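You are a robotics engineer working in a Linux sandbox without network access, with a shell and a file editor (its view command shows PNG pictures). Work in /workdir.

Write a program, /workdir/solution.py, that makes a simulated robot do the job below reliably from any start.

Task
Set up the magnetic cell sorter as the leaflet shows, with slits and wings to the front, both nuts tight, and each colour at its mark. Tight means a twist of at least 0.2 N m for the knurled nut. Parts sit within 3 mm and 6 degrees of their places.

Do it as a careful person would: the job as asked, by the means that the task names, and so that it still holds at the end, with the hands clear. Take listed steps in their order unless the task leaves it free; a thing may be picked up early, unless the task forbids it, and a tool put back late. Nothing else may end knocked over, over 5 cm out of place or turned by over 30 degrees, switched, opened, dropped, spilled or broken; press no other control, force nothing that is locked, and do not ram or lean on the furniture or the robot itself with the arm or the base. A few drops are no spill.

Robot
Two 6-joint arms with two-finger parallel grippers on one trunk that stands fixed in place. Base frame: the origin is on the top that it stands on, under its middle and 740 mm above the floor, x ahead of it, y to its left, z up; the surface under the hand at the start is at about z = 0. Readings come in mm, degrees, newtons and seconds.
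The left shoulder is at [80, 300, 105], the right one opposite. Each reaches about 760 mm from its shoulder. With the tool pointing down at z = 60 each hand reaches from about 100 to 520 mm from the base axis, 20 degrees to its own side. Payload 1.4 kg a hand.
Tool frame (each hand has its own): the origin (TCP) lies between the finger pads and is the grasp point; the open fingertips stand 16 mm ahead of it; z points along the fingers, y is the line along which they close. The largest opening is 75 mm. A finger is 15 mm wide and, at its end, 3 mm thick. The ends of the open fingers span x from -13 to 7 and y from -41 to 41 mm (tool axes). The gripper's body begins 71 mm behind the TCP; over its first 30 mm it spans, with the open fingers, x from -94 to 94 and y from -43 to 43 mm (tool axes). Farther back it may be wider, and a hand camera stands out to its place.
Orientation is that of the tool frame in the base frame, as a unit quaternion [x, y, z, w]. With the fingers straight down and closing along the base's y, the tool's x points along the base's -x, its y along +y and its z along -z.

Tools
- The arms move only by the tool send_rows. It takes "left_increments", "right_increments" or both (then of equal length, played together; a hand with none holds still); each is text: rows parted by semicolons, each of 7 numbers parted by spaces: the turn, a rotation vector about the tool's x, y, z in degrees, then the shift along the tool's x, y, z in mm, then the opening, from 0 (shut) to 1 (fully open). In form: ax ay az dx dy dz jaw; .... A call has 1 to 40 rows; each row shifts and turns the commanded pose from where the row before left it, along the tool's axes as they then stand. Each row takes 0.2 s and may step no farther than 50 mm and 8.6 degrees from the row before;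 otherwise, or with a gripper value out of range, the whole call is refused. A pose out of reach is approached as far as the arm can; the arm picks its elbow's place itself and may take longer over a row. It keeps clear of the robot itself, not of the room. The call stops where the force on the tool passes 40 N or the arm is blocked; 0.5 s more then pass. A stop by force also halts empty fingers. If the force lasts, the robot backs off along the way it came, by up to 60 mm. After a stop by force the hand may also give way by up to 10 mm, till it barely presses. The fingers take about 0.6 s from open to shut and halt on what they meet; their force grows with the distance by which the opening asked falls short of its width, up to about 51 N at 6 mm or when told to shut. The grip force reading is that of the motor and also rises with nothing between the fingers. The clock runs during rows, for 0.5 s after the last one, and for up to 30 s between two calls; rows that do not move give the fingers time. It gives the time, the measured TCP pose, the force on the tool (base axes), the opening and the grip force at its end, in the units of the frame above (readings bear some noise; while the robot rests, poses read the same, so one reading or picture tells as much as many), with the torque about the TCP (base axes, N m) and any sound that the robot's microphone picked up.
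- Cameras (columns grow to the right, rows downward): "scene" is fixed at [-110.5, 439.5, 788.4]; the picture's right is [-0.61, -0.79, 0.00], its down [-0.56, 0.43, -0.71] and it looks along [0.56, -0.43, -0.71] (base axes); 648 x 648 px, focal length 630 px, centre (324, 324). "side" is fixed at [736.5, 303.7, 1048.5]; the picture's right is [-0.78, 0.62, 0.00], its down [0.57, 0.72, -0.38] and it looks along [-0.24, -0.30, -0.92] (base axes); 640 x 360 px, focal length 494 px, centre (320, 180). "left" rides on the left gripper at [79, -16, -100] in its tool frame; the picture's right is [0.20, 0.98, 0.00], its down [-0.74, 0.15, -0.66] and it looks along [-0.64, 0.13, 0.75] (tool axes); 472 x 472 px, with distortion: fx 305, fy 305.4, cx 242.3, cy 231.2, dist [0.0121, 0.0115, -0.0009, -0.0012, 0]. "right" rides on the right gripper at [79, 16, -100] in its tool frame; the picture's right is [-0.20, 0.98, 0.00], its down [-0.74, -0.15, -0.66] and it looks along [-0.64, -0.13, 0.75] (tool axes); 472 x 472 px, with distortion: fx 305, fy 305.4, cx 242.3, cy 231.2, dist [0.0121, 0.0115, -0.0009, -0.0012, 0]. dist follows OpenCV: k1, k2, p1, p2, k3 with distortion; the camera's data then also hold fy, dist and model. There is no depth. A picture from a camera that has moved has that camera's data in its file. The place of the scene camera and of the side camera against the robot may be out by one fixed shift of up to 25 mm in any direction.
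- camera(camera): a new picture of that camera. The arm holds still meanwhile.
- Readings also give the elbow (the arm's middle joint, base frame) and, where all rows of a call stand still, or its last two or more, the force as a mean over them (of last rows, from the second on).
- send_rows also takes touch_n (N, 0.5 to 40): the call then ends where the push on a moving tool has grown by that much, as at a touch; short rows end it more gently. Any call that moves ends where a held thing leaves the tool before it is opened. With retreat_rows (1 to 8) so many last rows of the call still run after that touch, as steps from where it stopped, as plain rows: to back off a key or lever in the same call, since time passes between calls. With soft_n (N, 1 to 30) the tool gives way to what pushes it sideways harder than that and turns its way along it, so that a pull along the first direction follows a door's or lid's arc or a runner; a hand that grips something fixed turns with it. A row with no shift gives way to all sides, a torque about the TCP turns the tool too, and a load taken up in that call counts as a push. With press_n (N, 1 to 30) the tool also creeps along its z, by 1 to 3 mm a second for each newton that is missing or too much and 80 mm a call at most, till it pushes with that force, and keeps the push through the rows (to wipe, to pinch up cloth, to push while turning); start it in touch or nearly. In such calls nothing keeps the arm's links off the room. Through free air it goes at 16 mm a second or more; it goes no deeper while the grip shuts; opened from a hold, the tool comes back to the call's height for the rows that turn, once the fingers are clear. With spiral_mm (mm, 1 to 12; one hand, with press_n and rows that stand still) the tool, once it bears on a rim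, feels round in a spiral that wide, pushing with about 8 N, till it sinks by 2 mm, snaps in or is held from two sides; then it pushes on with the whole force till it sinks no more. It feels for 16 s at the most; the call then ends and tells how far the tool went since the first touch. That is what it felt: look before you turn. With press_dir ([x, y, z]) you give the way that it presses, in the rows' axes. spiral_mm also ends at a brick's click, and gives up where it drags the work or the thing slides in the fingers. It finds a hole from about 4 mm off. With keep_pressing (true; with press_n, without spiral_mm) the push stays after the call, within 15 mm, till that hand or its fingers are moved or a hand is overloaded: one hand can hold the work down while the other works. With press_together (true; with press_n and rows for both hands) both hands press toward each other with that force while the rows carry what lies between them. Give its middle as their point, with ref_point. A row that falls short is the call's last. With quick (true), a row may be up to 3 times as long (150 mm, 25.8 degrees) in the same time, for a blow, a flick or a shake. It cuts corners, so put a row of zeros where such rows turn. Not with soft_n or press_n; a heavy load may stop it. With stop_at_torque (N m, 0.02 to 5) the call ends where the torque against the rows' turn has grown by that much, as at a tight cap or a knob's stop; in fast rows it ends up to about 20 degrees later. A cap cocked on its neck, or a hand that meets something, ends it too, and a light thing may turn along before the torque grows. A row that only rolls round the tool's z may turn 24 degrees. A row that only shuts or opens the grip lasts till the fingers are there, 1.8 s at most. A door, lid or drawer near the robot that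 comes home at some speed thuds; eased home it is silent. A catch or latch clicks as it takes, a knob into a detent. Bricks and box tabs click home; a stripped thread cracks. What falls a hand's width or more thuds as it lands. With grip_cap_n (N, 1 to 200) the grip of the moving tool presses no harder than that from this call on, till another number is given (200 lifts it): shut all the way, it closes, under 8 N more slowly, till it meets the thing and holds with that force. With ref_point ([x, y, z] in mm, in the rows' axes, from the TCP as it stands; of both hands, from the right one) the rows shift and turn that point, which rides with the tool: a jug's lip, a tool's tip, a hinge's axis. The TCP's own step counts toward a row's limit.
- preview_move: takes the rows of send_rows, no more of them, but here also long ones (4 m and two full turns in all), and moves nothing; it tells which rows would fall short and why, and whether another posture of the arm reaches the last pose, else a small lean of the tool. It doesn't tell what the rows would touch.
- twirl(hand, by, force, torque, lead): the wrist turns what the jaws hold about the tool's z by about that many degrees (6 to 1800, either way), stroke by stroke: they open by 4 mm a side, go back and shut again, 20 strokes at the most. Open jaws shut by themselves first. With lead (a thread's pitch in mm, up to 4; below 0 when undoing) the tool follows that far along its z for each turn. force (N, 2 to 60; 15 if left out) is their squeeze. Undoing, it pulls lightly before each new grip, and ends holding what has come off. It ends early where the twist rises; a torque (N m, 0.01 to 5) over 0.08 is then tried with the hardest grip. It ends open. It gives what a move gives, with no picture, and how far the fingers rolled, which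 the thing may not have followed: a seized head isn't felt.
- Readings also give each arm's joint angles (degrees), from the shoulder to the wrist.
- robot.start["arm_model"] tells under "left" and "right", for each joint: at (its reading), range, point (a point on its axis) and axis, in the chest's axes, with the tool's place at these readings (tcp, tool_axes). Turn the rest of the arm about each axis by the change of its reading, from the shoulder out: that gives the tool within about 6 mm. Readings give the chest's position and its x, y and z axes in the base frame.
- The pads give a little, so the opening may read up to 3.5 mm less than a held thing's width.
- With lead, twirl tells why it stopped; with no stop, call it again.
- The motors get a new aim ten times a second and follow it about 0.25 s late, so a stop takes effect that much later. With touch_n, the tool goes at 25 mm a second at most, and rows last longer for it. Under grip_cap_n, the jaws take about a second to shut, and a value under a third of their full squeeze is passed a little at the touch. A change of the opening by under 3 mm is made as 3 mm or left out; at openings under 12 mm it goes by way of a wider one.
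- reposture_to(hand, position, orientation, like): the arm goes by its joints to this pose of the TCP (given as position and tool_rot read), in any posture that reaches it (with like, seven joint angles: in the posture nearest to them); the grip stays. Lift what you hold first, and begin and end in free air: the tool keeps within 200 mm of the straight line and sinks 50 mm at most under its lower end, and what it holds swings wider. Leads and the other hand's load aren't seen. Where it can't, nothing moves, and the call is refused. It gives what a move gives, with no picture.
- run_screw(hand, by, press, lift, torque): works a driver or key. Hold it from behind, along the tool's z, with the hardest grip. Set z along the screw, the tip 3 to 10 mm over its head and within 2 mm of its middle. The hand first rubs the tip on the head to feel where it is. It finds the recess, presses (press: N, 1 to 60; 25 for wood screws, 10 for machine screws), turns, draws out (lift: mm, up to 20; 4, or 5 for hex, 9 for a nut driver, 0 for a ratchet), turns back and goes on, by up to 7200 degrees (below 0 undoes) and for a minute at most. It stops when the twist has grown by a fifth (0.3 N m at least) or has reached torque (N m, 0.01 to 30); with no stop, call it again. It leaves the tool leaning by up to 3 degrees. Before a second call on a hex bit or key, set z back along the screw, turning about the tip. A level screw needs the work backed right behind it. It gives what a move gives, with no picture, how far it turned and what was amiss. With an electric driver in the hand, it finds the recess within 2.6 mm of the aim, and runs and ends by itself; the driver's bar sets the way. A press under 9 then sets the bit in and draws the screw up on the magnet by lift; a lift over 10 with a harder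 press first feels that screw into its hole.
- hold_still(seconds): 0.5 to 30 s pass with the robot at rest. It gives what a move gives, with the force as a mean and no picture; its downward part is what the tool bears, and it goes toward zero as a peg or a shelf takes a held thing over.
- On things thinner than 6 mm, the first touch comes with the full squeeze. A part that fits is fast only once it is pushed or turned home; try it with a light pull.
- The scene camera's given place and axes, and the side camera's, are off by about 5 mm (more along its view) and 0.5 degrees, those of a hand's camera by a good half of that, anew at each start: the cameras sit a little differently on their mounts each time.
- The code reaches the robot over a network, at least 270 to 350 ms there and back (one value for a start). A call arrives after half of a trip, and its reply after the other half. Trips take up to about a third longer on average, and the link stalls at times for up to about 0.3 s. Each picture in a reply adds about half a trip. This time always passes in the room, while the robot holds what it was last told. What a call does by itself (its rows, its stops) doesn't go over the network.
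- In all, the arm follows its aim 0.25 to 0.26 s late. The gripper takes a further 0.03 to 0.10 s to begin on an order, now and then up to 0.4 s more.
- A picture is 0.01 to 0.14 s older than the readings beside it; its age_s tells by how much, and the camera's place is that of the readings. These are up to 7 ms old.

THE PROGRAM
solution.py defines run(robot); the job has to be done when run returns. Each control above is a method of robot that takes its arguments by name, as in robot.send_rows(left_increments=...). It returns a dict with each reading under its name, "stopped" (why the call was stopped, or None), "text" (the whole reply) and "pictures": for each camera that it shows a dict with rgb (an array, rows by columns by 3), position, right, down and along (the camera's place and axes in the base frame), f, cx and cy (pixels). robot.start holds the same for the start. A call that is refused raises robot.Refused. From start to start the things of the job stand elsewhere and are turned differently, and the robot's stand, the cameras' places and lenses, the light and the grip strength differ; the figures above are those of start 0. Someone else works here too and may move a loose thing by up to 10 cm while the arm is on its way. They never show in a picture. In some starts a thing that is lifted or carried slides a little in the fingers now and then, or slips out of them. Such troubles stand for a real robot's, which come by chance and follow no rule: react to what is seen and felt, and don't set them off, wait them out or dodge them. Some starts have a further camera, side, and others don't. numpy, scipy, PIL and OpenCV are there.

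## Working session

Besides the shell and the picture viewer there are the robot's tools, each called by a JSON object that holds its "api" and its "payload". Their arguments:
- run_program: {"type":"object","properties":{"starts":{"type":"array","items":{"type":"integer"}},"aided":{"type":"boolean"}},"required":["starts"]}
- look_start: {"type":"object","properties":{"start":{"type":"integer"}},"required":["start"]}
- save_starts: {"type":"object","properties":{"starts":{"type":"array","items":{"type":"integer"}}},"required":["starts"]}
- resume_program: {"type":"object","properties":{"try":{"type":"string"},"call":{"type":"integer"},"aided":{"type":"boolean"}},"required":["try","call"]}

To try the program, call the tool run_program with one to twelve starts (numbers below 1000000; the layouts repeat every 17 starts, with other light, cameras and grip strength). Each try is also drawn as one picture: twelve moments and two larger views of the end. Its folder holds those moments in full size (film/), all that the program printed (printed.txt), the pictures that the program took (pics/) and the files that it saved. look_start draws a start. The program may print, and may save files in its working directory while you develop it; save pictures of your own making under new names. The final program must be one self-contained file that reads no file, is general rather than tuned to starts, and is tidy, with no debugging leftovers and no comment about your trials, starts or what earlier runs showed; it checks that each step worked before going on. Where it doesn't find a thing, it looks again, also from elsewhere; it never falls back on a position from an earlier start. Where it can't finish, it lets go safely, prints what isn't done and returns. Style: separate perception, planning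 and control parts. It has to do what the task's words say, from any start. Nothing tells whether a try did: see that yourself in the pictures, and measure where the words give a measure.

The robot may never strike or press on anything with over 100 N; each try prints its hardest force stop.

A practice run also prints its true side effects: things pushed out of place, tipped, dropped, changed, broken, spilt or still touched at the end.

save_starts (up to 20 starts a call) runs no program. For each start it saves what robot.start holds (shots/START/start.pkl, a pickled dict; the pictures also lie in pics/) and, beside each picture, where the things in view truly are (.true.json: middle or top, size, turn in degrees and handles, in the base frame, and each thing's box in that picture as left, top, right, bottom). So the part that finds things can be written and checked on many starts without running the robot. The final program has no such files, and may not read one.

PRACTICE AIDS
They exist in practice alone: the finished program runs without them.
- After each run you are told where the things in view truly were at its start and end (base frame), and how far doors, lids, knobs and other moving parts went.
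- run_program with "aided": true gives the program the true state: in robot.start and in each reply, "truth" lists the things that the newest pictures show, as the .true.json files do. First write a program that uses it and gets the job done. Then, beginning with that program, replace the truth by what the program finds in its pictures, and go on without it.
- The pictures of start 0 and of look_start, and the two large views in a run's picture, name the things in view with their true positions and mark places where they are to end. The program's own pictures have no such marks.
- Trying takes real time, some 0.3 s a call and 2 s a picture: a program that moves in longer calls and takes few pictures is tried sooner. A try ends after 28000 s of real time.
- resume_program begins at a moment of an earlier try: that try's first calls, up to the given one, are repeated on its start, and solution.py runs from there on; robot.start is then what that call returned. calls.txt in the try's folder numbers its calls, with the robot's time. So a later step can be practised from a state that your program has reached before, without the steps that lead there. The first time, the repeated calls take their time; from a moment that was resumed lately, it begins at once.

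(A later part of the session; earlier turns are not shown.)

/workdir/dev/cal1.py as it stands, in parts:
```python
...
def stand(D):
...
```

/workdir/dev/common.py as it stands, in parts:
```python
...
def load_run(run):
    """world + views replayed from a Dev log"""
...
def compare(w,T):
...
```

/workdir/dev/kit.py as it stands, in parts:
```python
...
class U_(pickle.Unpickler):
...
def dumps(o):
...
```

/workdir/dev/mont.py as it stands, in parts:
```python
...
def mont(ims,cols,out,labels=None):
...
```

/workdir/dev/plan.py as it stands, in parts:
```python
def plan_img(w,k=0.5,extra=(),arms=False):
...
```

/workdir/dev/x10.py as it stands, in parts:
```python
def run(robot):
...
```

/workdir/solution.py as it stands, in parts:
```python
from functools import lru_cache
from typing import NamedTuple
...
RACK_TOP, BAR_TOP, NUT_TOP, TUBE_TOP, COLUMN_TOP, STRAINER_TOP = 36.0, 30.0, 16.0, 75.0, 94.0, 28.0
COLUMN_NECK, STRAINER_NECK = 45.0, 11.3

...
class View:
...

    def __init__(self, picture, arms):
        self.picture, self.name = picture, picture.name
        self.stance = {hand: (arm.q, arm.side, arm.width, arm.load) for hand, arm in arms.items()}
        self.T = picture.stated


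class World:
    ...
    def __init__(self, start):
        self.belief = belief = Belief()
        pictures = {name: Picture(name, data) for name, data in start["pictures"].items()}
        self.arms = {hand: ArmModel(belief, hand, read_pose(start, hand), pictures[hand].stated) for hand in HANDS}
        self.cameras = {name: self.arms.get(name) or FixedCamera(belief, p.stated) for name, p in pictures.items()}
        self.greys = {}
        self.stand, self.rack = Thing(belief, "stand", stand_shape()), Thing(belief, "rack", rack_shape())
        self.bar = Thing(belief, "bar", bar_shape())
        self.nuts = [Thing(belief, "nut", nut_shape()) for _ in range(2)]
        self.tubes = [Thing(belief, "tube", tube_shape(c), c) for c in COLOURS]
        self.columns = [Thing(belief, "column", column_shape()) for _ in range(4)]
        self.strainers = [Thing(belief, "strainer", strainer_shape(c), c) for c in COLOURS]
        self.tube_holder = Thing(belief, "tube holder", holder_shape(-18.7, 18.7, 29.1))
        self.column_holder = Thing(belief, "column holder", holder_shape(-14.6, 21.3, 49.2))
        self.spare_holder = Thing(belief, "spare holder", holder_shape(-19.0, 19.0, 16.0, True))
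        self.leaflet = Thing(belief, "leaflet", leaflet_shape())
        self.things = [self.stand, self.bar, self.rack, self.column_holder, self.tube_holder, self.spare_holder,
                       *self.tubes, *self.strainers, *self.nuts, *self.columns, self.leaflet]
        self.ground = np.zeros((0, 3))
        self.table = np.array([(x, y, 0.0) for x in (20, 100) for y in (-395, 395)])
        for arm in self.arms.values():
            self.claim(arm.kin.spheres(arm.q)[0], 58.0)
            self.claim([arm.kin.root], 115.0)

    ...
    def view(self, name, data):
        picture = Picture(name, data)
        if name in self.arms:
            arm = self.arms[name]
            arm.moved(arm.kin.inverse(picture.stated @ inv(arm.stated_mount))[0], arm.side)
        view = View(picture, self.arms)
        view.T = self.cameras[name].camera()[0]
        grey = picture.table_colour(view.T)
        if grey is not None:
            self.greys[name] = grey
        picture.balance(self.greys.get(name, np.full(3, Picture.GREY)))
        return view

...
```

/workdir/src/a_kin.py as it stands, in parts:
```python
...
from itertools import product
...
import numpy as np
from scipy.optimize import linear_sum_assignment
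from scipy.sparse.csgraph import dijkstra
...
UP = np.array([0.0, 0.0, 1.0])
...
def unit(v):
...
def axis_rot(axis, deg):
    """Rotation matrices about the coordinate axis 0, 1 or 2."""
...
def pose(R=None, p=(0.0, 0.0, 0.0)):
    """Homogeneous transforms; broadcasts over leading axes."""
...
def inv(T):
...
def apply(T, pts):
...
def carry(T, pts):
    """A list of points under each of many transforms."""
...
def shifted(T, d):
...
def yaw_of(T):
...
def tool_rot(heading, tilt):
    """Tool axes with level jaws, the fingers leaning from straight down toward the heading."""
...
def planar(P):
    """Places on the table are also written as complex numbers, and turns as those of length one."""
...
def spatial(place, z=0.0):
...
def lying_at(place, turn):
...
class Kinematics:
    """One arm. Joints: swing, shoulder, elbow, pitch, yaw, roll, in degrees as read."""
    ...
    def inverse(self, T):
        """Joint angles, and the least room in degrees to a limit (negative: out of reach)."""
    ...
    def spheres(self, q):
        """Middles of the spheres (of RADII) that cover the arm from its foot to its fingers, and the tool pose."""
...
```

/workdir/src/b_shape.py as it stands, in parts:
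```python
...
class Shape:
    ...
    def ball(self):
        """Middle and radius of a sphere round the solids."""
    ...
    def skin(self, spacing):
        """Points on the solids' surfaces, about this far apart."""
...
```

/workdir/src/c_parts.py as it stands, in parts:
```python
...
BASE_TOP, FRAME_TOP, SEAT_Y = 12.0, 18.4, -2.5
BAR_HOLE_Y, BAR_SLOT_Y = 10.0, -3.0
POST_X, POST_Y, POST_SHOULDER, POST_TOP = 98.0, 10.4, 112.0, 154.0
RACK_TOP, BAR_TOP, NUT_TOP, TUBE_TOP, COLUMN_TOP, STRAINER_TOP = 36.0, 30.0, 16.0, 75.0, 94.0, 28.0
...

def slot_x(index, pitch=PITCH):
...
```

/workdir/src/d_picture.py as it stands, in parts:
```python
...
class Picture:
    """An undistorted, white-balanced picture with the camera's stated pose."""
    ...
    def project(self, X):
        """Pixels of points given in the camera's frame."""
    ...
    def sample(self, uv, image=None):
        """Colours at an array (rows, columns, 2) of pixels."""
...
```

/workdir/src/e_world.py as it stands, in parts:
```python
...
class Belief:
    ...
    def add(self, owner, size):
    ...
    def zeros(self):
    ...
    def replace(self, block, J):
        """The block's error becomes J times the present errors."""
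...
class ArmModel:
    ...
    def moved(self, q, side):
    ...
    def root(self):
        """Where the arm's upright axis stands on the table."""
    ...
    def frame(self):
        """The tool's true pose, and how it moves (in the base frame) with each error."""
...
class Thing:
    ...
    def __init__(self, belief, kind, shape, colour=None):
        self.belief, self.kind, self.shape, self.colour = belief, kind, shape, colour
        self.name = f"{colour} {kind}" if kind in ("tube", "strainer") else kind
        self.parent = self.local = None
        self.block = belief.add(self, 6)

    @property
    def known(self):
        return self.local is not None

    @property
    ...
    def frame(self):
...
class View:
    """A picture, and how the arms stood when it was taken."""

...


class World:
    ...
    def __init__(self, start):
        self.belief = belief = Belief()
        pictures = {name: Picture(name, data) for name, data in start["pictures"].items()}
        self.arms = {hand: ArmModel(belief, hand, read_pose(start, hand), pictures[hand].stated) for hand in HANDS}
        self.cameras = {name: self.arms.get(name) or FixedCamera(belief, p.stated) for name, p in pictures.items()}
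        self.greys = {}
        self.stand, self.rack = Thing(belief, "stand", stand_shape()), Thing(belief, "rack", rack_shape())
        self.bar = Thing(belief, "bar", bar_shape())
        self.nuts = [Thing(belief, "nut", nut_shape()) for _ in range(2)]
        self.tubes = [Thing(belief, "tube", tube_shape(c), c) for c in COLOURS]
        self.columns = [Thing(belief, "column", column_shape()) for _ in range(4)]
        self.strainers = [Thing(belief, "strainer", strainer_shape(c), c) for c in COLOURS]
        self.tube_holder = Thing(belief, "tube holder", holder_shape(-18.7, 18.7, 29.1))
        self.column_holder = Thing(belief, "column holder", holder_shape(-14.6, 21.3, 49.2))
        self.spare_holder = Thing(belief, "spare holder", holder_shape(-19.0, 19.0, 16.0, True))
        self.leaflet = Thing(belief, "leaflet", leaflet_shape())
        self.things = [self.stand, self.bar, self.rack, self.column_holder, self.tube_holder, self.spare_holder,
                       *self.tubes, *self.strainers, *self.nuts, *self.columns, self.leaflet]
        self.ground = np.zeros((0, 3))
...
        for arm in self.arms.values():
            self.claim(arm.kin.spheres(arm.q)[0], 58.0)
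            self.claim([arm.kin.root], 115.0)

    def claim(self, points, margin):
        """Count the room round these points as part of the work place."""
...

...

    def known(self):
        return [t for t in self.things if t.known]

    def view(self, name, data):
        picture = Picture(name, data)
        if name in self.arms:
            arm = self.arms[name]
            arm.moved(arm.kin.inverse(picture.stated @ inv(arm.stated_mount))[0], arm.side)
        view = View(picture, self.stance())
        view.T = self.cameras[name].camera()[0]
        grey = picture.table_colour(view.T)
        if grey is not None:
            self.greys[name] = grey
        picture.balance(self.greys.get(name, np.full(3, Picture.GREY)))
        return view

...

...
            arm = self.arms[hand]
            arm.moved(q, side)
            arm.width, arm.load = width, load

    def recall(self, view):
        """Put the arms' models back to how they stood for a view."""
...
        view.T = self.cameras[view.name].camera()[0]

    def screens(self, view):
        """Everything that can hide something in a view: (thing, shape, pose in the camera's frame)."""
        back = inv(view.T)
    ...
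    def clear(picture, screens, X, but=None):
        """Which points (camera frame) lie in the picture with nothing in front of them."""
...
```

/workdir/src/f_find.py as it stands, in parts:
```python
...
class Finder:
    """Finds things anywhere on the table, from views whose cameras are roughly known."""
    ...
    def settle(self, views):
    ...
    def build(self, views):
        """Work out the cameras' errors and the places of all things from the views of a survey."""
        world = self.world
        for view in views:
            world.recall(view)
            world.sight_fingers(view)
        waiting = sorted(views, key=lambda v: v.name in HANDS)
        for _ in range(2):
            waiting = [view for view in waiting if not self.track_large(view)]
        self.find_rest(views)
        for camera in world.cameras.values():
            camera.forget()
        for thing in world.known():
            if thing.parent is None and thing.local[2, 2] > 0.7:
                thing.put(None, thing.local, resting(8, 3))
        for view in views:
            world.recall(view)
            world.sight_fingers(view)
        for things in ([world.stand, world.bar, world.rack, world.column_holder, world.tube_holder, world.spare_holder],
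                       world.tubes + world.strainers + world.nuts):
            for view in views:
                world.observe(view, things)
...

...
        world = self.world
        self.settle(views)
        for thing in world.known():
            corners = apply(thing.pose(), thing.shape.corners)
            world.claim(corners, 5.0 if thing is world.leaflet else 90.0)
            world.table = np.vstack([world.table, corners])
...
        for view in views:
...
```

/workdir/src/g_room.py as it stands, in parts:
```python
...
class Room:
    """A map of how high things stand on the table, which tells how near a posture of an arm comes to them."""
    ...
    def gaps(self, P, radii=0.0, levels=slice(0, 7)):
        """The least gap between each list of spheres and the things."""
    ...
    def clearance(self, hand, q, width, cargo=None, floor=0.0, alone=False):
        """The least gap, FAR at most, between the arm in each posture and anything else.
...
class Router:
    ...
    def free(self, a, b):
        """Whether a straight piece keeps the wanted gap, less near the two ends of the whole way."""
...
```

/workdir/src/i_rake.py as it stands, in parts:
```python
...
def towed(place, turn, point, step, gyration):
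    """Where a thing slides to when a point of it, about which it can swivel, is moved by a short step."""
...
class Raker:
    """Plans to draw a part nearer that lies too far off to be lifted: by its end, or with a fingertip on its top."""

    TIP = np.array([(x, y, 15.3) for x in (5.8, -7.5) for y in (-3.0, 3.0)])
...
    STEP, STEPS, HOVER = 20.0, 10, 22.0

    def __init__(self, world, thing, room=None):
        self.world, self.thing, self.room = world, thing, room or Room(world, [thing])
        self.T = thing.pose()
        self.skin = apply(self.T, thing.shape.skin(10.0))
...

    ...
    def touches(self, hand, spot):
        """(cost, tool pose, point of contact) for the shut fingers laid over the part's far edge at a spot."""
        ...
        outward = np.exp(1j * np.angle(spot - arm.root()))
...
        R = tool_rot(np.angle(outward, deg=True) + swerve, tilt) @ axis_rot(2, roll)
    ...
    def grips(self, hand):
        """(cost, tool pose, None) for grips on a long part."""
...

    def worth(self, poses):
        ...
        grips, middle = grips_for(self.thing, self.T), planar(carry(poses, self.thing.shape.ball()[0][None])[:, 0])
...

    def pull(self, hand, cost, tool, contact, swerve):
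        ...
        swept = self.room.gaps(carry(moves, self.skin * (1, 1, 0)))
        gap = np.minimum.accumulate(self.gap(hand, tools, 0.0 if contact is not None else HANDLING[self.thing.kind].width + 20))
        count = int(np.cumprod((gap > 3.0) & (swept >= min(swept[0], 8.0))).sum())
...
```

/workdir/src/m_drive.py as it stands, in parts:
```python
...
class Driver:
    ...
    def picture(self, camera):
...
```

```bash
cd /workdir; cat > src/h_grips.py <<'EOF'


# ------------------------------------------------------------ planning: grips

class Handling(NamedTuple):
    """How a kind of part is held and fitted."""
    width: float        # between the fingers
    force: float        # squeeze, N
    mass: float         # kg
    heights: tuple      # of the grip points on its upright axis
    depth: float        # how far it goes down once it has met its seat's mouth
    across: float       # how well it must be aimed, in mm and degrees
    turn: float


HANDLING = {
    "rack": Handling(38.0, 200.0, 0.05, (24.0, 31.0), FRAME_TOP - BASE_TOP, 0.8, 0.7),
    "bar": Handling(36.0, 200.0, 0.28, (16.0,), POST_TOP - POST_SHOULDER, 0.6, 0.45),
    "nut": Handling(26.0, 200.0, 0.05, (10.0,), POST_TOP - NUT_START, 0.6, 1.0),
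    "tube": Handling(12.0, 20.0, 0.0, (58.0,), RACK_TOP - TUBE_SEAT, 0.6, 1.0),
    "column": Handling(16.0, 20.0, 0.0, (68.0,), COLUMN_NECK, 0.8, 1.2),
    "strainer": Handling(22.0, 14.0, 0.0, (19.0,), STRAINER_NECK, 0.7, 1.2),
}
FINGER_END = np.array([(5.8, 0, 15.3), (-7.5, 0, 15.3)])
TILTS = np.array([-42, -36, -28, -20, -10, 0, 8, 15, 20, 25, 30, 35, 40, 44, 47.0])


def seat_on_stand(kind, index=0):
    """Where a part belongs, in the stand's frame."""
    x, top = slot_x(index), POST_SHOULDER + BAR_TOP
    return pose(p={"rack": (0, SEAT_Y, BASE_TOP), "tube": (x, SEAT_Y, BASE_TOP + TUBE_SEAT),
                   "bar": (0, POST_Y - BAR_HOLE_Y, POST_SHOULDER), "nut": ((2 * index - 1) * POST_X, POST_Y, NUT_START),
                   "column": (x, SEAT_Y, top - COLUMN_NECK),
                   "strainer": (x, SEAT_Y, top - COLUMN_NECK + COLUMN_TOP - STRAINER_NECK)}[kind])


def rise_for(kind):
    """How high over its seat a part is brought before it goes straight down."""
    return HANDLING[kind].depth + 12.0


def lift_for(thing):
    """How far a part must go straight up to be free."""
    holder = thing.parent
    if holder is None:
        return 30.0
    mouth = apply(holder.pose(), holder.shape.corners)[:, 2].max()
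    return float(np.clip(mouth - thing.pose()[2, 3] + 10.0, 30.0, HANDLING[thing.kind].depth + 25.0))


def symmetries(kind):
    """Turns of a part about its upright axis that leave it as it is."""
    return pose(axis_rot(2, np.arange(0, 360, {"rack": 180, "bar": 360, "column": 360}.get(kind, 15))))


def backed(T, distance):
    """Tool poses drawn back from a grip, upward and along the fingers."""
    return shifted(T, distance * unit(UP - T[..., :3, 2]))


class Grips(NamedTuple):
    """Ways to hold a part: tool poses in its frame, each with a cost."""
    poses: np.ndarray
    cost: np.ndarray

    def cheapest(self, extra, count):
        cost = self.cost + extra
        keep = np.argsort(cost)[:min(count, np.isfinite(cost).sum())]
        return Grips(self.poses[keep], cost[keep]), keep


def grips_for(thing, T, along=(0, -20, 20, -40, 40, -53, 53, -66, 66), tilts=TILTS):
    """The grips with level jaws for a part that rests at a pose; long parts are held at these distances `along`."""
    handling = HANDLING[thing.kind]
    axis = T[:3, 2] if thing.small else T[:3, 0]
    points = [(x, 0, h) for x in ((0,) if thing.small else along) for h in handling.heights]
    if abs(axis[2]) > 0.7:
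        headings = yaw_of(T) + (np.arange(0, 360, 15) if thing.kind == "column" else np.zeros(1))
    else:
        headings = np.degrees(np.arctan2(axis[1], axis[0])) + np.array([0.0, 180.0])
    point, heading, tilt = (a.ravel() for a in np.meshgrid(np.arange(len(points)), headings, tilts))
    local, R = np.array(points, float)[point], tool_rot(heading, tilt)
    tools = pose(R, apply(T, local) - 5.0 * R[:, :, 2])
    lowest = carry(tools, FINGER_END)[..., 2].min(1)
    tools = shifted(tools, -R[:, :, 2] * (np.maximum(T[2, 3] * (axis[2] > 0.7) + 2.5 - lowest, 0) / -R[:, 2, 2])[:, None])
    cost = ((tilt - 15.0) / 40.0) ** 2 + (local[:, 0] / 25.0) ** 2 * (2 * handling.mass + 0.05)
    return Grips(inv(T) @ tools, cost + 0.05 * np.abs(local[:, 2] - handling.heights[0]))


def rate(arm, kind, T, grips, rise, room=None, taking=False):
    """For each grip, the least cost over a part's symmetries at a pose T, and which symmetry gives it."""
    handling = HANDLING[kind]
    tools = (T[..., None, :, :] @ symmetries(kind))[..., None, :, :, :] @ grips.poses[:, None]
    between = [] if room is None else [backed(tools, Planner.HOVER) if taking else shifted(tools, (0, 0, rise / 2))]
    q, slack = arm.kin.inverse(inv(arm.foot) @ np.stack([tools, *between, shifted(tools, (0, 0, rise))]))
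    slack = slack.min(0) - 20.0 * np.abs(tools[..., 2, 1]) - 14.0 * handling.mass
    cost = 4.0 / np.maximum(slack - 2.0, 1e-3) + ((q[0, ..., 4] - 90) / 60) ** 2 + (q[0, ..., 5] / 130) ** 2
    fit = (slack > 3.5) & (np.abs(tools[..., 2, 1]) < 0.2)
    cost[~fit] = np.inf
    if room is not None and fit.any():
        gap = room.clearance(arm.hand, q[:, fit], handling.width + (20 if taking else 9), floor=6.0, alone=True).min(0)
        cost[fit] += np.where(gap > 1.9, 8.0 / np.maximum(gap, 1.0), np.inf)
    return cost.min(-1), cost.argmin(-1)


class Move(NamedTuple):
    """One pick and put: the hand, the tool's pose in the part's frame, and where the part goes."""
    cost: float
    hand: str
    grip: np.ndarray
    goal: np.ndarray
    final: bool


class Planner:
    """Chooses hand and grip to take a part to its seat, by way of the table if one grip does not do.

    `reserved` are (shape, pose) pairs where nothing may be laid down; `later` is the room when the seat is due.
    """

    HOVER, LIFT, DETOUR = 55.0, 30.0, 1.0

    def __init__(self, world, thing, without=(), reserved=(), later=None):
        self.world, self.thing, self.kind = world, thing, thing.kind
        self.now, self.table = Room(world, without), Room(world, [thing, *without], reserved)
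        self.later, self.turns = later or self.table, symmetries(thing.kind)

    def takes(self, T, lift, room):
        """For each hand the grips that can take the part from T, and the symmetries that go with them."""
        grips, found = grips_for(self.thing, T), {}
        for hand, arm in self.world.arms.items():
            cost, turn = rate(arm, self.kind, T, grips, lift, room, True)
            some, keep = grips.cheapest(cost, len(cost))
            if len(keep):
                found[hand] = some, self.turns[turn[keep]]
        return found

    @cached_property
    def first_takes(self):
        return self.takes(self.thing.pose(), lift_for(self.thing), self.now)

    def direct(self, takes, goal, final):
        moves = []
        for hand, (grips, turns) in takes.items():
            rise, room = (rise_for(self.kind), self.later) if final else (self.LIFT, self.table)
            put, turn = rate(self.world.arms[hand], self.kind, goal, grips, rise, room)
            cost = grips.cost + (2.0 if final else 1.0) * put
            k = cost.argmin()
            moves.append(Move(cost[k], hand, turns[k] @ grips.poses[k], goal @ self.turns[turn[k]] @ inv(turns[k]), final))
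        return min((m for m in moves if np.isfinite(m.cost)), key=lambda m: m.cost, default=None)

    def postures(self):
        """How the part can rest on the table, each with the turns that make a difference."""
        found, T = [], self.thing.pose()
        if self.kind not in ("tube", "column"):
            found.append((np.eye(4), np.arange(0, {"bar": 360, "rack": 180}.get(self.kind, 1), 20)))
        if self.thing.small and T[2, 2] < 0.7:
            middle = apply(T, self.thing.shape.ball()[0])
            found.append((shifted(T, -middle * (1, 1, 0)), np.arange(0, 360, 30)))
        return found

    def free_places(self, posture, yaws):
        """Poses of the part on the bare table, well clear of everything else."""
        spots = np.mgrid[80:620:40, -620:620:40, 0:1].reshape(3, -1).T
        places = (pose(axis_rot(2, yaws)[:, None], spots[self.world.inland(spots) > 0]) @ posture).reshape(-1, 4, 4)
        points = carry(places, self.thing.shape.skin(20.0)) * (1, 1, 0)
        return places[(self.world.inland(points).min(1) > 0) & (self.table.gaps(points) > 13.0)]

    def detour(self, goal):
        """The best move to a place on the table from which the part can go on to its seat; its cost is for both."""
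        options, rise = [], rise_for(self.kind)
        for posture, yaws in self.postures():
            places, grips = self.free_places(posture, yaws), grips_for(self.thing, posture)
            first = second = np.full(len(places), np.inf)
            for hand, (some, _) in self.first_takes.items():
                some = Grips(some.poses[:40], some.cost[:40])
                first = np.minimum(first, (rate(self.world.arms[hand], self.kind, places, some, self.LIFT)[0] + some.cost).min(-1))
            for arm in self.world.arms.values():
                some = grips.cheapest(2.0 * rate(arm, self.kind, goal, grips, rise, self.later)[0], 20)[0]
                if len(some.cost):
                    second = np.minimum(second, (rate(arm, self.kind, places, some, self.LIFT)[0] + some.cost).min(-1))
            crowded = 40.0 / self.table.gaps(carry(places, self.thing.shape.skin(20.0)) * (1, 1, 0), levels=slice(None))
            options += [(cost, extra, T) for cost, extra, T in zip(first + second + crowded, crowded, places) if np.isfinite(cost)]
        options.sort(key=lambda option: option[0])
        moves = []
        for _, crowded, place in options[:12] + options[12::len(options) // 30 + 1]:
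            move = self.direct(self.first_takes, place, False)
            rest = move and self.direct(self.takes(place, self.LIFT, self.later), goal, True)
            moves += [move._replace(cost=move.cost + rest.cost + crowded)] if rest else []
            if len(moves) == 5:
                break
        return min(moves, key=lambda m: m.cost, default=None)

    def best(self, goal):
        """The next move toward the seat, or None."""
        move = self.direct(self.first_takes, goal, True)
        if self.first_takes and (move is None or move.cost > 13.0):
            first = self.detour(goal)
            if first is not None and (move is None or first.cost + self.DETOUR < move.cost):
                return first
        return move
EOF
python - <<'EOF'
import re
def sub(f,a,b,n=1):
    s=open(f).read();assert a in s,(f,a);open(f,'w').write(s.replace(a,b) if n==0 else s.replace(a,b,n))
sub('src/a_kin.py','from functools import lru_cache','from functools import cached_property, lru_cache')
sub('src/c_parts.py','COLUMN_NECK, STRAINER_NECK = 45.0, 11.3','COLUMN_NECK, STRAINER_NECK, TUBE_SEAT, NUT_START = 45.0, 11.3, 5.5, 148.7')
sub('src/e_world.py','''        self.table = np.array([(x, y, 0.0) for x in (20, 100) for y in (-395, 395)])
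''','''        self.table = np.array([(x, y, 0.0) for x in (40, 80) for y in (-280, 280)])
''')
sub('src/e_world.py','''    def known(self):
        return [t for t in self.things if t.known]
''','''    def inland(self, points):
        """How far points lie inside what is known to be table."""
        edge = ConvexHull(self.table[:, :2]).equations
        return -(points[..., :2] @ edge[:, :2].T + edge[:, 2]).max(-1)

    def known(self):
        return [t for t in self.things if t.known]
''')
sub('src/e_world.py','''    def recall(self, view):
        """Put the arms' models back to how they stood for a view."""
        for hand, (q, side, width, load) in view.stance.items():
            arm = self.arms[hand]
            arm.moved(q, side)
            arm.width, arm.load = width, load
        view.T''','''    def stance(self):
        return {hand: (arm.q, arm.side, arm.width, arm.load) for hand, arm in self.arms.items()}

    def assume(self, stance):
        for hand, (q, side, width, load) in stance.items():
            arm = self.arms[hand]
            arm.moved(q, side)
            arm.width, arm.load = width, load

    def recall(self, view):
        """Put the arms' models back to how they stood for a view."""
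        self.assume(view.stance)
        view.T''')
sub('src/e_world.py','''    def __init__(self, picture, arms):
        self.picture, self.name = picture, picture.name
        self.stance = {hand: (arm.q, arm.side, arm.width, arm.load) for hand, arm in arms.items()}
        self.T = picture.stated''','''    def __init__(self, picture, stance):
        self.picture, self.name, self.stance, self.T = picture, picture.name, stance, picture.stated''')
sub('src/e_world.py','View(picture, self.arms)','View(picture, self.stance())')
sub('src/f_find.py','''        for thing in world.known():
            corners = apply(thing.pose(), thing.shape.corners)
            world.claim(corners, 5.0 if thing is world.leaflet else 90.0)
            world.table = np.vstack([world.table, corners])
''','''        self.chart(views)

    def chart(self, views):
        """The table reaches at least round the things, and between their extremes as far as it looks bare."""
        world = self.world
        self.settle(views)
        for thing in world.known():
            corners = apply(thing.pose(), thing.shape.corners)
            world.claim(corners, 5.0 if thing is world.leaflet else 90.0)
            world.table = np.vstack([world.table, corners])
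        lo, hi = world.table.min(0), world.table.max(0)
        grid = np.stack(np.meshgrid(np.arange(lo[0], hi[0], 20.0), np.arange(lo[1], hi[1], 20.0), [0.0]), -1).reshape(-1, 3)
        points, votes = grid[:, None] + 25.0 * axis_rot(2, [0, 90, 180, 270])[:, :, 0], 0
        for view in views:
            X = apply(inv(view.T), points)
            rgb = view.picture.sample(view.picture.project(X).clip(-9, 9999)) / Picture.GREY
            bare = (np.abs(rgb.mean(-1) - 1.0) < 0.3) & (np.ptp(rgb, axis=-1) < 0.1)
            votes = votes + world.clear(view.picture, view.screens, X.reshape(-1, 3)).reshape(bare.shape) * np.where(bare, 1, -1)
        world.table = np.vstack([world.table, grid[(votes > 0).all(1)]])
        world.table = world.table[ConvexHull(world.table[:, :2]).vertices]
        world.claim(world.table, 5.0)
''')
s=open('src/i_rake.py').read()
s=s.replace('''    STANCES = np.array(list(product((-30, -20, -12, 0, 12, 20, 30), (36, 42, 48, 53, 58, 62, 66),
                                    (-90, -70, -45, 0, 45, 70, 90))), float)''','''    STANCES = np.array(list(product(np.arange(-45, 46, 7.5), (36, 42, 47, 52, 56, 59, 62, 64, 66, 68, 70),
                                    np.arange(-105, 106, 15))), float)''')
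s=s.replace('''        self.planner = Planner(world, thing, self.room, self.room)
''','')
s=s.replace("swerve, tilt, roll = self.STANCES.T","swerve, tilt, roll = self.STANCES[::1 if self.thing.small else 7].T")
s=s.replace('''        grips, turns = Planner(self.world, self.thing, self.room, self.room).takes(hand, self.T, 5.0)
        return [(0.1 * cost, self.T @ turn @ grip, None) for cost, grip, turn in zip(grips.cost, grips.poses, turns)]''',
'''        reach = self.thing.shape.corners[:, 0].max() - 12.0
        grips = grips_for(self.thing, self.T, reach * np.array([-1, -0.8, 0.8, 1]))
        cost, turn = rate(self.world.arms[hand], self.thing.kind, self.T, grips, 5.0, self.room, True)
        tools = self.T @ symmetries(self.thing.kind)[turn] @ grips.poses
        return [(0.3 * cost[k], tools[k], None) for k in np.flatnonzero(np.isfinite(cost))]''')
s=s.replace('''        return np.min([np.minimum((self.planner.rate(hand, poses, grips, Planner.LIFT, True, False)[0] + grips.cost).min(-1), 14.0)
                       + 0.06 * np.maximum(np.abs(middle - arm.root()) - 590.0, 0) for hand, arm in self.world.arms.items()], 0)''',
'''        return np.min([np.minimum((rate(arm, self.thing.kind, poses, grips, Planner.LIFT)[0] + grips.cost).min(-1), 14.0)
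                       + 0.06 * np.maximum(np.abs(middle - arm.root()) - 590.0, 0) for arm in self.world.arms.values()], 0)''')
s=s.replace("self.planner.handling.width + 20","HANDLING[self.thing.kind].width + 20")
open('src/i_rake.py','w').write(s)
EOF
cat > /tmp/a.py <<'EOF'
exec(open('/workdir/dev/off.py').read());exec(open('/workdir/dev/plan.py').read())
ims=[]
for s in [0,1,2,3,4,5,6,7,8,9,10,13]:
    w,V=load_run(f'007_start{s}');t0=time.time();Finder(w).build(V)
    print(s,'%.0fs'%(time.time()-t0),compare(w,true_things(s)))
    for a in w.arms.values(): a.moved(np.array([0,-15,80,85,90,0.]),np.zeros(6))
    open(f'/workdir/dev/cache/w{s}.pkl','wb').write(dumps(w));ims.append(plan_img(w)[::2,::2])
mont(ims,6,'/workdir/v/p1.png',[0,1,2,3,4,5,6,7,8,9,10,13])
EOF
OMP_NUM_THREADS=1 python /tmp/a.py
```

```text
0 14s yellow strainer(-0.1,-0.7,-0.2;0.0) nut2(617,-103)
1 14s yellow strainer(0.3,0.4,0.1;0.0) nut2(618,-22)
2 14s nut2(602,-134)
3 16s nut2(705,-118)
4 15s nut2(632,-106)
5 15s nut2(605,-37)
6 14s nut2(632,-91)
7 13s nut2(728,-63)
8 14s nut2(692,-74)
9 12s nut2(536,25)
10 15s nut2(627,-63)
13 14s nut2(299,-56)
```

View /workdir/v/p1.png

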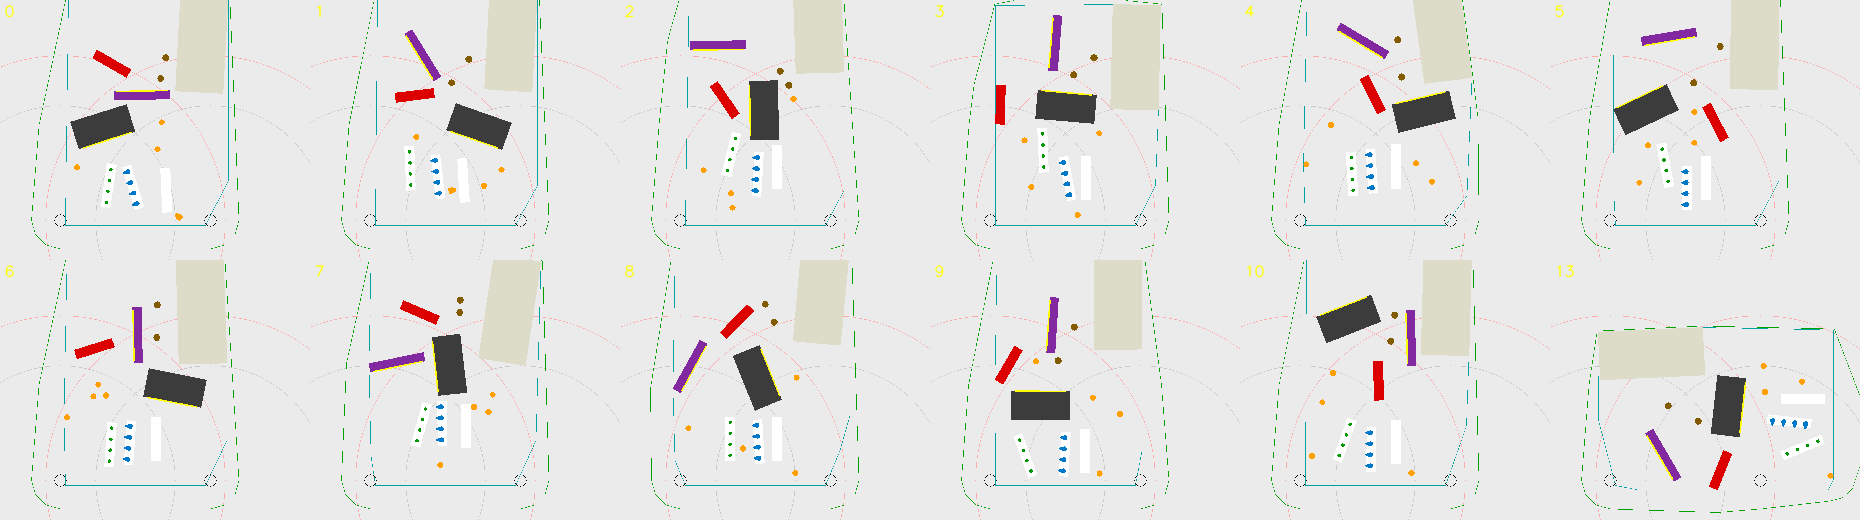

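```bash
cd /workdir; cat > src/j_stand.py <<'EOF'


# ------------------------------------------- planning: a good place for the stand

ORDER = ("rack", "tube", "bar", "nut", "column", "strainer")
SEATS = {"rack": 1, "tube": 4, "bar": 1, "nut": 2, "column": 4, "strainer": 4}
POSTS = np.array([-POST_X, POST_X]) + 1j * POST_Y


def built(world, T, kind):
    """(shape, pose) of the stand at T and of all that sits on it before a kind of part is due."""
    shapes = {thing.kind: thing.shape for thing in world.things}
    return [(world.stand.shape, T)] + [(shapes[earlier], T @ seat_on_stand(earlier, i))
                                       for earlier in ORDER[:ORDER.index(kind)] for i in range(SEATS[earlier])]


def turned_about(place, grip, headings):
    """Tool poses that hold an upright part at a place with a grip, for each heading of the fingers."""
    return pose(axis_rot(2, headings + 90.0 - np.angle(planar(grip[:3, 1]), deg=True)), place) @ grip


def longest_stroke(arm, place, grip, room=None, heights=(-7.0, 18.0)):
    """The headings at which the longest clockwise stroke on a nut begins and ends."""
    headings = np.angle(planar(place) - arm.root(), deg=True) + np.arange(112.0, -113.0, -4.0)
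    tools = turned_about(place, grip, headings)
    q, slack = arm.kin.inverse(inv(arm.foot) @ np.stack([shifted(tools, (0, 0, z)) for z in heights]))
    ok = slack.min(0) > 6.0
    if room is not None and ok.any():
        ok[ok] = room.clearance(arm.hand, q[0, ok], 38.0, alone=True) > 2.0
    ends = np.flatnonzero(np.diff(np.concatenate([[0], ok, [0]]))).reshape(-1, 2)
    first, last = max(ends, key=lambda run: run[1] - run[0], default=(0, 1))
    return headings[first], headings[last - 1]


class Fitness:
    """How hard it is to fit all parts, for any pose of the stand. It is tabled by each seat's distance and turn."""

    RADII, TURNS, WORST = np.arange(180.0, 700.0, 20.0), np.arange(0.0, 361.0, 12.0), 30.0
    SAMPLES = {"rack": ((0,), 1.0), "tube": ((0, 3), 1.0), "bar": ((0,), 2.0), "nut": ((0, 1), 1.0),
               "column": ((0, 3), 1.0), "strainer": ((0, 3), 1.0)}

    def __init__(self, world):
        self.world, self.tables = world, {}
        room = Room(world, [world.stand, world.rack, world.bar, *world.columns, *world.strainers])
        for hand, arm in world.arms.items():
            for kind in ORDER:
                thing = next(t for t in world.things if t.kind == kind)
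                grips = grips_for(thing, np.eye(4), (0, -40, 40), TILTS[TILTS >= 0])
                turns = self.TURNS if kind in ("rack", "bar", "column") else np.zeros(1)
                seats = shifted(lying_at(arm.root() + self.RADII[:, None], np.exp(1j * np.radians(turns))),
                                seat_on_stand(kind)[2, 3] * UP)
                if kind == "column":
                    taking = [rate(arm, kind, c.pose(), grips, lift_for(c), room, True)[0] for c in world.columns if c.known]
                    grips = grips.cheapest(np.minimum(taking or [0.0], 20.0).mean(0), 160)[0]
                if kind == "nut":
                    arcs = [max(np.subtract(*longest_stroke(arm, T[0, :3, 3], grip)) for grip in grips.poses) for T in seats]
                    cost = 400.0 / (np.array(arcs)[:, None] + 1.0)
                else:
                    cost = (rate(arm, kind, seats, grips, rise_for(kind))[0] + grips.cost).min(-1)
                self.tables[hand, kind] = np.broadcast_to(np.minimum(cost, self.WORST), (len(self.RADII), len(self.TURNS)))

    def __call__(self, place, turn):
        total = 0.0
        for kind, (indices, weight) in self.SAMPLES.items():
            for index in indices:
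                seat, costs = place + turn * planar(seat_on_stand(kind, index)[:3, 3]), []
                for hand, arm in self.world.arms.items():
                    out = seat - arm.root()
                    at = [(np.abs(out) - self.RADII[0]) / 20.0, np.angle(turn / out, deg=True) % 360.0 / 12.0]
                    costs.append(map_coordinates(self.tables[hand, kind], at, order=1, cval=self.WORST))
                total = total + weight * np.min(costs, 0)
        return total


class Tow(NamedTuple):
    """A pull on one post of the stand: the tool's poses, and the stand's poses that they bring along."""
    hand: str
    post: complex
    tools: np.ndarray
    track: np.ndarray


class Shift(NamedTuple):
    """The pulls that bring the stand to a pose, and the loose parts that must be moved first."""
    score: float
    tows: list
    goal: np.ndarray
    in_the_way: list


class StandPlanner:
    """Searches for up to three straight pulls on the stand's posts that bring it where the job can be done."""

    STEP, STEPS, GYRATION, MARGIN = 20.0, 11, 90.0, 16.0
    WAYS = np.exp(2j * np.pi * np.arange(16) / 16)
    RIM = np.concatenate([np.linspace(a, b, n, endpoint=False) for a, b, n in (
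        (-117 - 57j, 117 - 57j, 9), (117 - 57j, 117 + 57j, 5), (117 + 57j, -117 + 57j, 9), (-117 + 57j, -117 - 57j, 5))])
    GRIPS = np.array([(62, 58), (72, 50), (85, 42), (98, 28)], float)
    WALLS = {"rack": 18.0, "tube": 48.0, "bar": 93.0, "nut": 142.0, "column": 175.0, "strainer": 205.0}
    NODE = np.dtype([("place", complex), ("turn", complex), ("cost", float), ("touched", int),
                     ("parent", int), ("post", complex), ("way", complex), ("steps", int)])

    def __init__(self, world, fitness):
        self.world, self.fitness, T = world, fitness, world.stand.pose()
        self.parts = [t for t in world.known() if t.kind in ORDER and not t.seated]
        self.loose = [t for t in self.parts if t.parent is None]
        self.room = Room(world, [world.stand, *self.loose])
        self.nodes = np.array([(planar(T[:3, 3]), planar(T[:3, 0]), 0, 0, -1, 0, 0, 0)], self.NODE)
        self.accesses = [self.access(part) for part in self.parts]
        barred = self.barred(self.nodes)[0]
        self.prices = np.array([40.0 if barred >> i & 1 or part not in self.loose else 6.0 if part.kind == "strainer" else 4.0
                                for i, part in enumerate(self.parts)])
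        self.chart()
        self.grow()

    def access(self, part):
        """Spheres that cover the arm, for each of a few ways to take a part; None if there is no way at all."""
        ways, T = [], part.pose()
        grips = grips_for(part, T)
        for arm in self.world.arms.values():
            cost, turn = rate(arm, part.kind, T, grips, lift_for(part), self.room, True)
            chosen = []
            for k in np.argsort(cost + grips.cost)[:(cost + grips.cost < 14.0).sum()]:
                tool = T @ symmetries(part.kind)[turn[k]] @ grips.poses[k]
                if len(chosen) < 3 and all(np.linalg.norm(apply(tool, (0, 0, -150)) - apply(B, (0, 0, -150))) > 50 for B in chosen):
                    chosen.append(tool)
            ways += [(arm, np.stack([tool, shifted(tool, (0, 0, 20))])) for tool in chosen]
        pull = None if ways or part not in self.loose else Raker(self.world, part, self.room).best()
        ways += [(self.world.arms[pull.hand], pull.tools[[0, -1]])] if pull else []
        return np.array([apply(arm.foot, arm.kin.spheres(arm.kin.inverse(inv(arm.foot) @ tools)[0])[0])
                         for arm, tools in ways]) if ways else None

    def barred(self, nodes):
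        """For each pose of the stand, as bits, the parts that it keeps the arms from."""
        bits = np.zeros(len(nodes), int)
        for i, (part, balls) in enumerate(zip(self.parts, self.accesses)):
            if balls is not None:
                low = balls[..., 2].min((0, 1)) < 255.0
                z, radii = balls[..., low, 2], Kinematics.RADII[low]
                at = (planar(balls[..., low, :]) - nodes["place"][:, None, None, None]) / nodes["turn"][:, None, None, None]
                x, y = np.abs(at.real), at.imag
                gaps = [np.linalg.norm(np.maximum(np.broadcast_arrays(*sides), 0.0), axis=0) for sides in (
                    (x - 117, np.abs(y) - 57, z - 14), (x - 105, np.abs(y) - 18, z - self.WALLS[part.kind]),
                    (np.abs(x - POST_X) - 6, np.abs(y - POST_Y) - 6, z - POST_TOP))]
                bits |= (np.min(gaps, 0) < radii + 3.0).any((2, 3)).all(1) << i
        return bits

    def price(self, bits):
        return (bits[:, None] >> np.arange(len(self.parts)) & 1) @ self.prices

    def cells(self, nodes):
        return self.room.cell(spatial(nodes["place"][:, None] + nodes["turn"][:, None] * self.RIM))

    def chart(self):
        """Maps of where the stand's rim may be, and of the loose parts that it would touch there."""
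        def apart(taken):
            return cv2.distanceTransform((~taken).astype(np.uint8), cv2.DIST_L2, 3) * Room.CELL

        def too_near(distance):
            return distance < min(self.MARGIN, distance[self.cells(self.nodes)].min() - 2.5)

        grid = spatial(planar(np.moveaxis(np.indices(Room.CELLS), 0, -1) * Room.CELL + Room.CORNER))
        self.open = ~too_near(apart(self.room.height > 0)) & ~too_near(self.world.inland(grid) + self.MARGIN + 8.0)
        self.touches = np.zeros(Room.CELLS, int)
        for i, part in enumerate(self.parts):
            if part in self.loose:
                taken = np.zeros(Room.CELLS, bool)
                taken[self.room.cell(apply(part.pose(), part.shape.skin(5.0)))] = True
                self.touches |= too_near(apart(taken) - 4.0) << i

    def grow(self):
        roots, first = np.array([arm.root() for arm in self.world.arms.values()]), 0
        for _ in range(3):
            parent, post, way = (a.ravel() for a in np.meshgrid(np.arange(first, len(self.nodes)), POSTS, self.WAYS))
            front, first = self.nodes[parent], len(self.nodes)
            front["parent"], front["post"], front["way"], front["steps"] = parent, post, way, 0
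            front["cost"] += 2.0
            reach, found = np.ones((len(front), 2), bool), [self.nodes[:0]]
            for _ in range(self.STEPS + 1):
                distance = np.abs((front["place"] + front["turn"] * front["post"])[:, None] - roots)
                reach &= (distance > 270.0) & (distance < 690.0)
                cells = self.cells(front)
                front["touched"] |= np.bitwise_or.reduce(self.touches[cells], 1)
                alive = reach.any(1) & self.open[cells].all(1)
                front, reach = front[alive], reach[alive]
                found.append(front[front["steps"] > 1])
                front["place"], front["turn"] = towed(front["place"], front["turn"], front["post"], self.STEP * front["way"], self.GYRATION)
                front["steps"] += 1
                front["cost"] += 0.1
            nodes = np.concatenate([self.nodes] + found)
            cell = np.stack([nodes["place"].real / 25.0, nodes["place"].imag / 25.0, np.angle(nodes["turn"], deg=True) / 12.0])
            rank = np.argsort(nodes["cost"] + self.price(nodes["touched"]))
            keep = rank[np.unique(np.array([1e6, 1e3, 1.0]) @ cell[:, rank].round(), return_index=True)[1]]
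            self.nodes = np.concatenate([self.nodes, nodes[keep[keep >= first]]])

    def tow(self, node):
        """How a hand can make the pull that leads to a node, or None."""
        start = self.nodes[node["parent"]]
        states = [(start["place"], start["turn"])]
        for _ in range(node["steps"]):
            states.append(towed(*states[-1], node["post"], self.STEP * node["way"], self.GYRATION))
        place, turn = np.array(states).T
        track, post, best = lying_at(place, turn), place + turn * node["post"], (np.inf, None)
        grip, swerve, share = (a.reshape(-1, 1) for a in np.meshgrid(np.arange(4), np.arange(-60, 61, 15), (1.0, 0.5, 0.0)))
        some = np.linspace(0, len(post) - 1, 4).round().astype(int)
        for hand, arm in self.world.arms.items():
            out, (z, tilt) = post - arm.root(), np.moveaxis(self.GRIPS[grip], -1, 0)
            slip = np.angle(turn / turn[0] * out[0] / out, deg=True)
            tools = pose(tool_rot(np.angle(out, deg=True) + swerve + share * slip, tilt), spatial(post, z))
            checked = np.concatenate([tools[:, some], tools[:, [0, -1]] @ pose(p=(0, 0, -55.0))], 1)
            q, slack = arm.kin.inverse(inv(arm.foot) @ checked)
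            fit = np.flatnonzero(slack.min(1) > 6.0)
            if len(fit):
                balls = carry(inv(track[[*some, 0, -1]]) @ arm.foot, arm.kin.spheres(q[fit])[0])
                own = np.delete(self.world.stand.shape.distance(balls) - arm.kin.RADII, (16, 17, 18, 19), -1).min((1, 2))
                gap = np.minimum(self.room.clearance(hand, q[fit], 40.0, alone=True).min(1), own)
                cost = (np.where(gap > 8.0, 30.0 / np.maximum(gap, 8.0), np.inf) + 15.0 / slack[fit].min(1) + z[fit, 0] / 40.0
                        + (swerve[fit, 0] / 60.0) ** 2 + (1.0 - share[fit, 0]) * np.abs(slip[-1]) / 40.0)
                best = min(best, (cost.min(), Tow(hand, node["post"], tools[fit[cost.argmin()]], track)), key=lambda r: r[0])
        return best[1]

    def workable(self, T):
        """Whether the hands have room at the outer seats of the stand at a pose."""
        for kinds, stage in ((("rack", "tube", "bar"), "rack"), (("nut", "column", "strainer"), "nut")):
            room = Room(self.world, [self.world.stand, *self.loose], built(self.world, T, stage))
            for part in {part.kind: part for part in self.parts if part.kind in kinds}.values():
                grips = grips_for(part, np.eye(4), (0, -40, 40), TILTS[TILTS > 0][::2])
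                for index in Fitness.SAMPLES[part.kind][0]:
                    if not any(rate(arm, part.kind, T @ seat_on_stand(part.kind, index), grips, rise_for(part.kind), room)[0].min() < 9.0
                               for arm in self.world.arms.values()):
                        return False
        return True

    def best(self, freeing=None):
        """The best shift of the stand: for the whole job, or just out of the way of one part."""
        nodes = self.nodes
        score = nodes["cost"] + self.price(nodes["touched"])
        if freeing is None:
            score = score + self.fitness(nodes["place"], nodes["turn"])
        some = np.union1d(np.argsort(score)[:2500], [0])
        barred, touched = self.barred(nodes[some]), nodes["touched"][some]
        if freeing is None:
            bits = touched | barred
            score = score[some] + self.price(bits) - self.price(touched)
        else:
            bits, score = touched, score[some] + 200.0 * (barred >> self.parts.index(freeing) & 1)
        tows, cramped = {}, []
        for k in np.argsort(score)[:400]:
            chain, node = [some[k]], nodes[some[k]]
            while nodes[chain[0]]["parent"] >= 0:
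                chain.insert(0, nodes[chain[0]]["parent"])
            if any(abs(node["place"] - other["place"]) + 100.0 * abs(node["turn"] - other["turn"]) < 45.0 for other in cramped):
                continue
            for index in chain[1:]:
                if index not in tows:
                    tows[index] = self.tow(nodes[index])
                if tows[index] is None:
                    break
            else:
                goal = lying_at(node["place"], node["turn"])
                if freeing or len(cramped) > 12 or self.workable(goal):
                    return Shift(score[k], [tows[i] for i in chain[1:]], goal,
                                 [part for i, part in enumerate(self.parts) if bits[k] >> i & 1])
                cramped.append(node)
        return Shift(np.inf, [], self.world.stand.pose(), [])
EOF
python - <<'EOF'
def sub(f,a,b):
    s=open(f).read();assert a in s,(f,a);open(f,'w').write(s.replace(a,b,1))
sub('src/a_kin.py','from scipy.optimize','from scipy.ndimage import map_coordinates\nfrom scipy.optimize')
sub('src/e_world.py','''        self.parent = self.local = None
        self.block = belief.add(self, 6)''','''        self.parent = self.local = None
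        self.seated, self.misses = False, 0
        self.block = belief.add(self, 6)''')
EOF
cat > dev/off.py <<'EOF'
exec(open('/workdir/dev/common.py').read())
_draw=draw
exec(open('/workdir/dev/kit.py').read())
draw=_draw
exec(open('/workdir/dev/plan.py').read())
def mapped(s):
    w=U_(open(f'/workdir/dev/cache/w{s}.pkl','rb')).load()
    for t in w.things: t.seated,t.misses=False,0
    return w
EOF
cat > /tmp/a.py <<'EOF'
exec(open('/workdir/dev/off.py').read())
ims=[];S=eval(sys.argv[1])
for s in S:
    w=mapped(s);t0=time.time();F=Fitness(w);t1=time.time();P=StandPlanner(w,F);t2=time.time();b=P.best();t3=time.time()
    n=P.nodes;f=F(n['place'],n['turn'])
    print(s,'t %.0f %.0f %.0f'%(t1-t0,t2-t1,t3-t2),len(n),'fit now %.0f min %.0f goal %.0f'%(f[0],f.min(),F(planar(b.goal[:3,3])[None],planar(b.goal[:3,0])[None])[0]),'score %.0f'%b.score,[(t.hand[0],len(t.track)-1) for t in b.tows],[t.name for t in b.in_the_way],'barred',[p.name for p,x in zip(P.parts,P.prices) if x>39 and p.parent is None],'none',[p.name for p,a in zip(P.parts,P.accesses) if a is None])
    ims.append(plan_img(w,extra=[(w.stand.shape,t.track[-1],(0,140,0)) for t in b.tows]+[(w.stand.shape,b.goal,(0,0,255))]))
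mont(ims,3,'/workdir/v/p%s.png'%sys.argv[2],S)
EOF
export OMP_NUM_THREADS=1; python /tmp/a.py [0,1,2,3,4,5] 1 > /tmp/o1 2>&1 & python /tmp/a.py [6,7,8,9,10,13] 2 > /tmp/o2 2>&1; wait; cat /tmp/o1 /tmp/o2
```

```text
0 t 1 2 0 6356 fit now 12 min 10 goal 11 score 13 [('l', 6)] [] barred ['rack'] none []
1 t 1 2 0 4767 fit now 23 min 11 goal 11 score 16 [('r', 3), ('r', 11)] [] barred ['bar', 'nut'] none []
2 t 1 1 0 5065 fit now 48 min 11 goal 14 score 22 [('l', 5), ('l', 2)] ['rack'] barred ['nut'] none []
3 t 1 1 2 4304 fit now 65 min 11 goal 14 score 25 [('r', 4), ('r', 8)] ['orange strainer'] barred ['bar', 'nut', 'nut'] none []
4 t 1 1 0 4965 fit now 71 min 11 goal 11 score 16 [('r', 4), ('r', 7)] [] barred ['nut', 'nut'] none []
5 t 1 1 1 5784 fit now 34 min 11 goal 14 score 33 [('r', 10), ('r', 6), ('r', 7)] ['rack', 'blue strainer'] barred ['bar'] none []
6 t 1 1 0 4159 fit now 23 min 11 goal 13 score 19 [('l', 7), ('r', 8)] [] barred ['nut'] none []
7 t 1 2 1 4426 fit now 98 min 11 goal 39 score 52 [('l', 8), ('l', 11), ('l', 10)] ['bar'] barred ['rack', 'nut', 'nut'] none []
8 t 1 2 1 6892 fit now 54 min 11 goal 11 score 20 [('r', 2), ('l', 9), ('l', 10)] [] barred ['nut'] none []
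9 t 1 1 1 6188 fit now 15 min 14 goal 14 score 17 [('r', 3)] [] barred [] none []
10 t 1 1 0 4260 fit now 323 min 11 goal 11 score 27 [('l', 11), ('r', 6), ('l', 7)] ['rack', 'nut'] barred [] none []
13 t 1 1 0 6397 fit now 11 min 10 goal 11 score 13 [('l', 2)] [] barred [] none []
```

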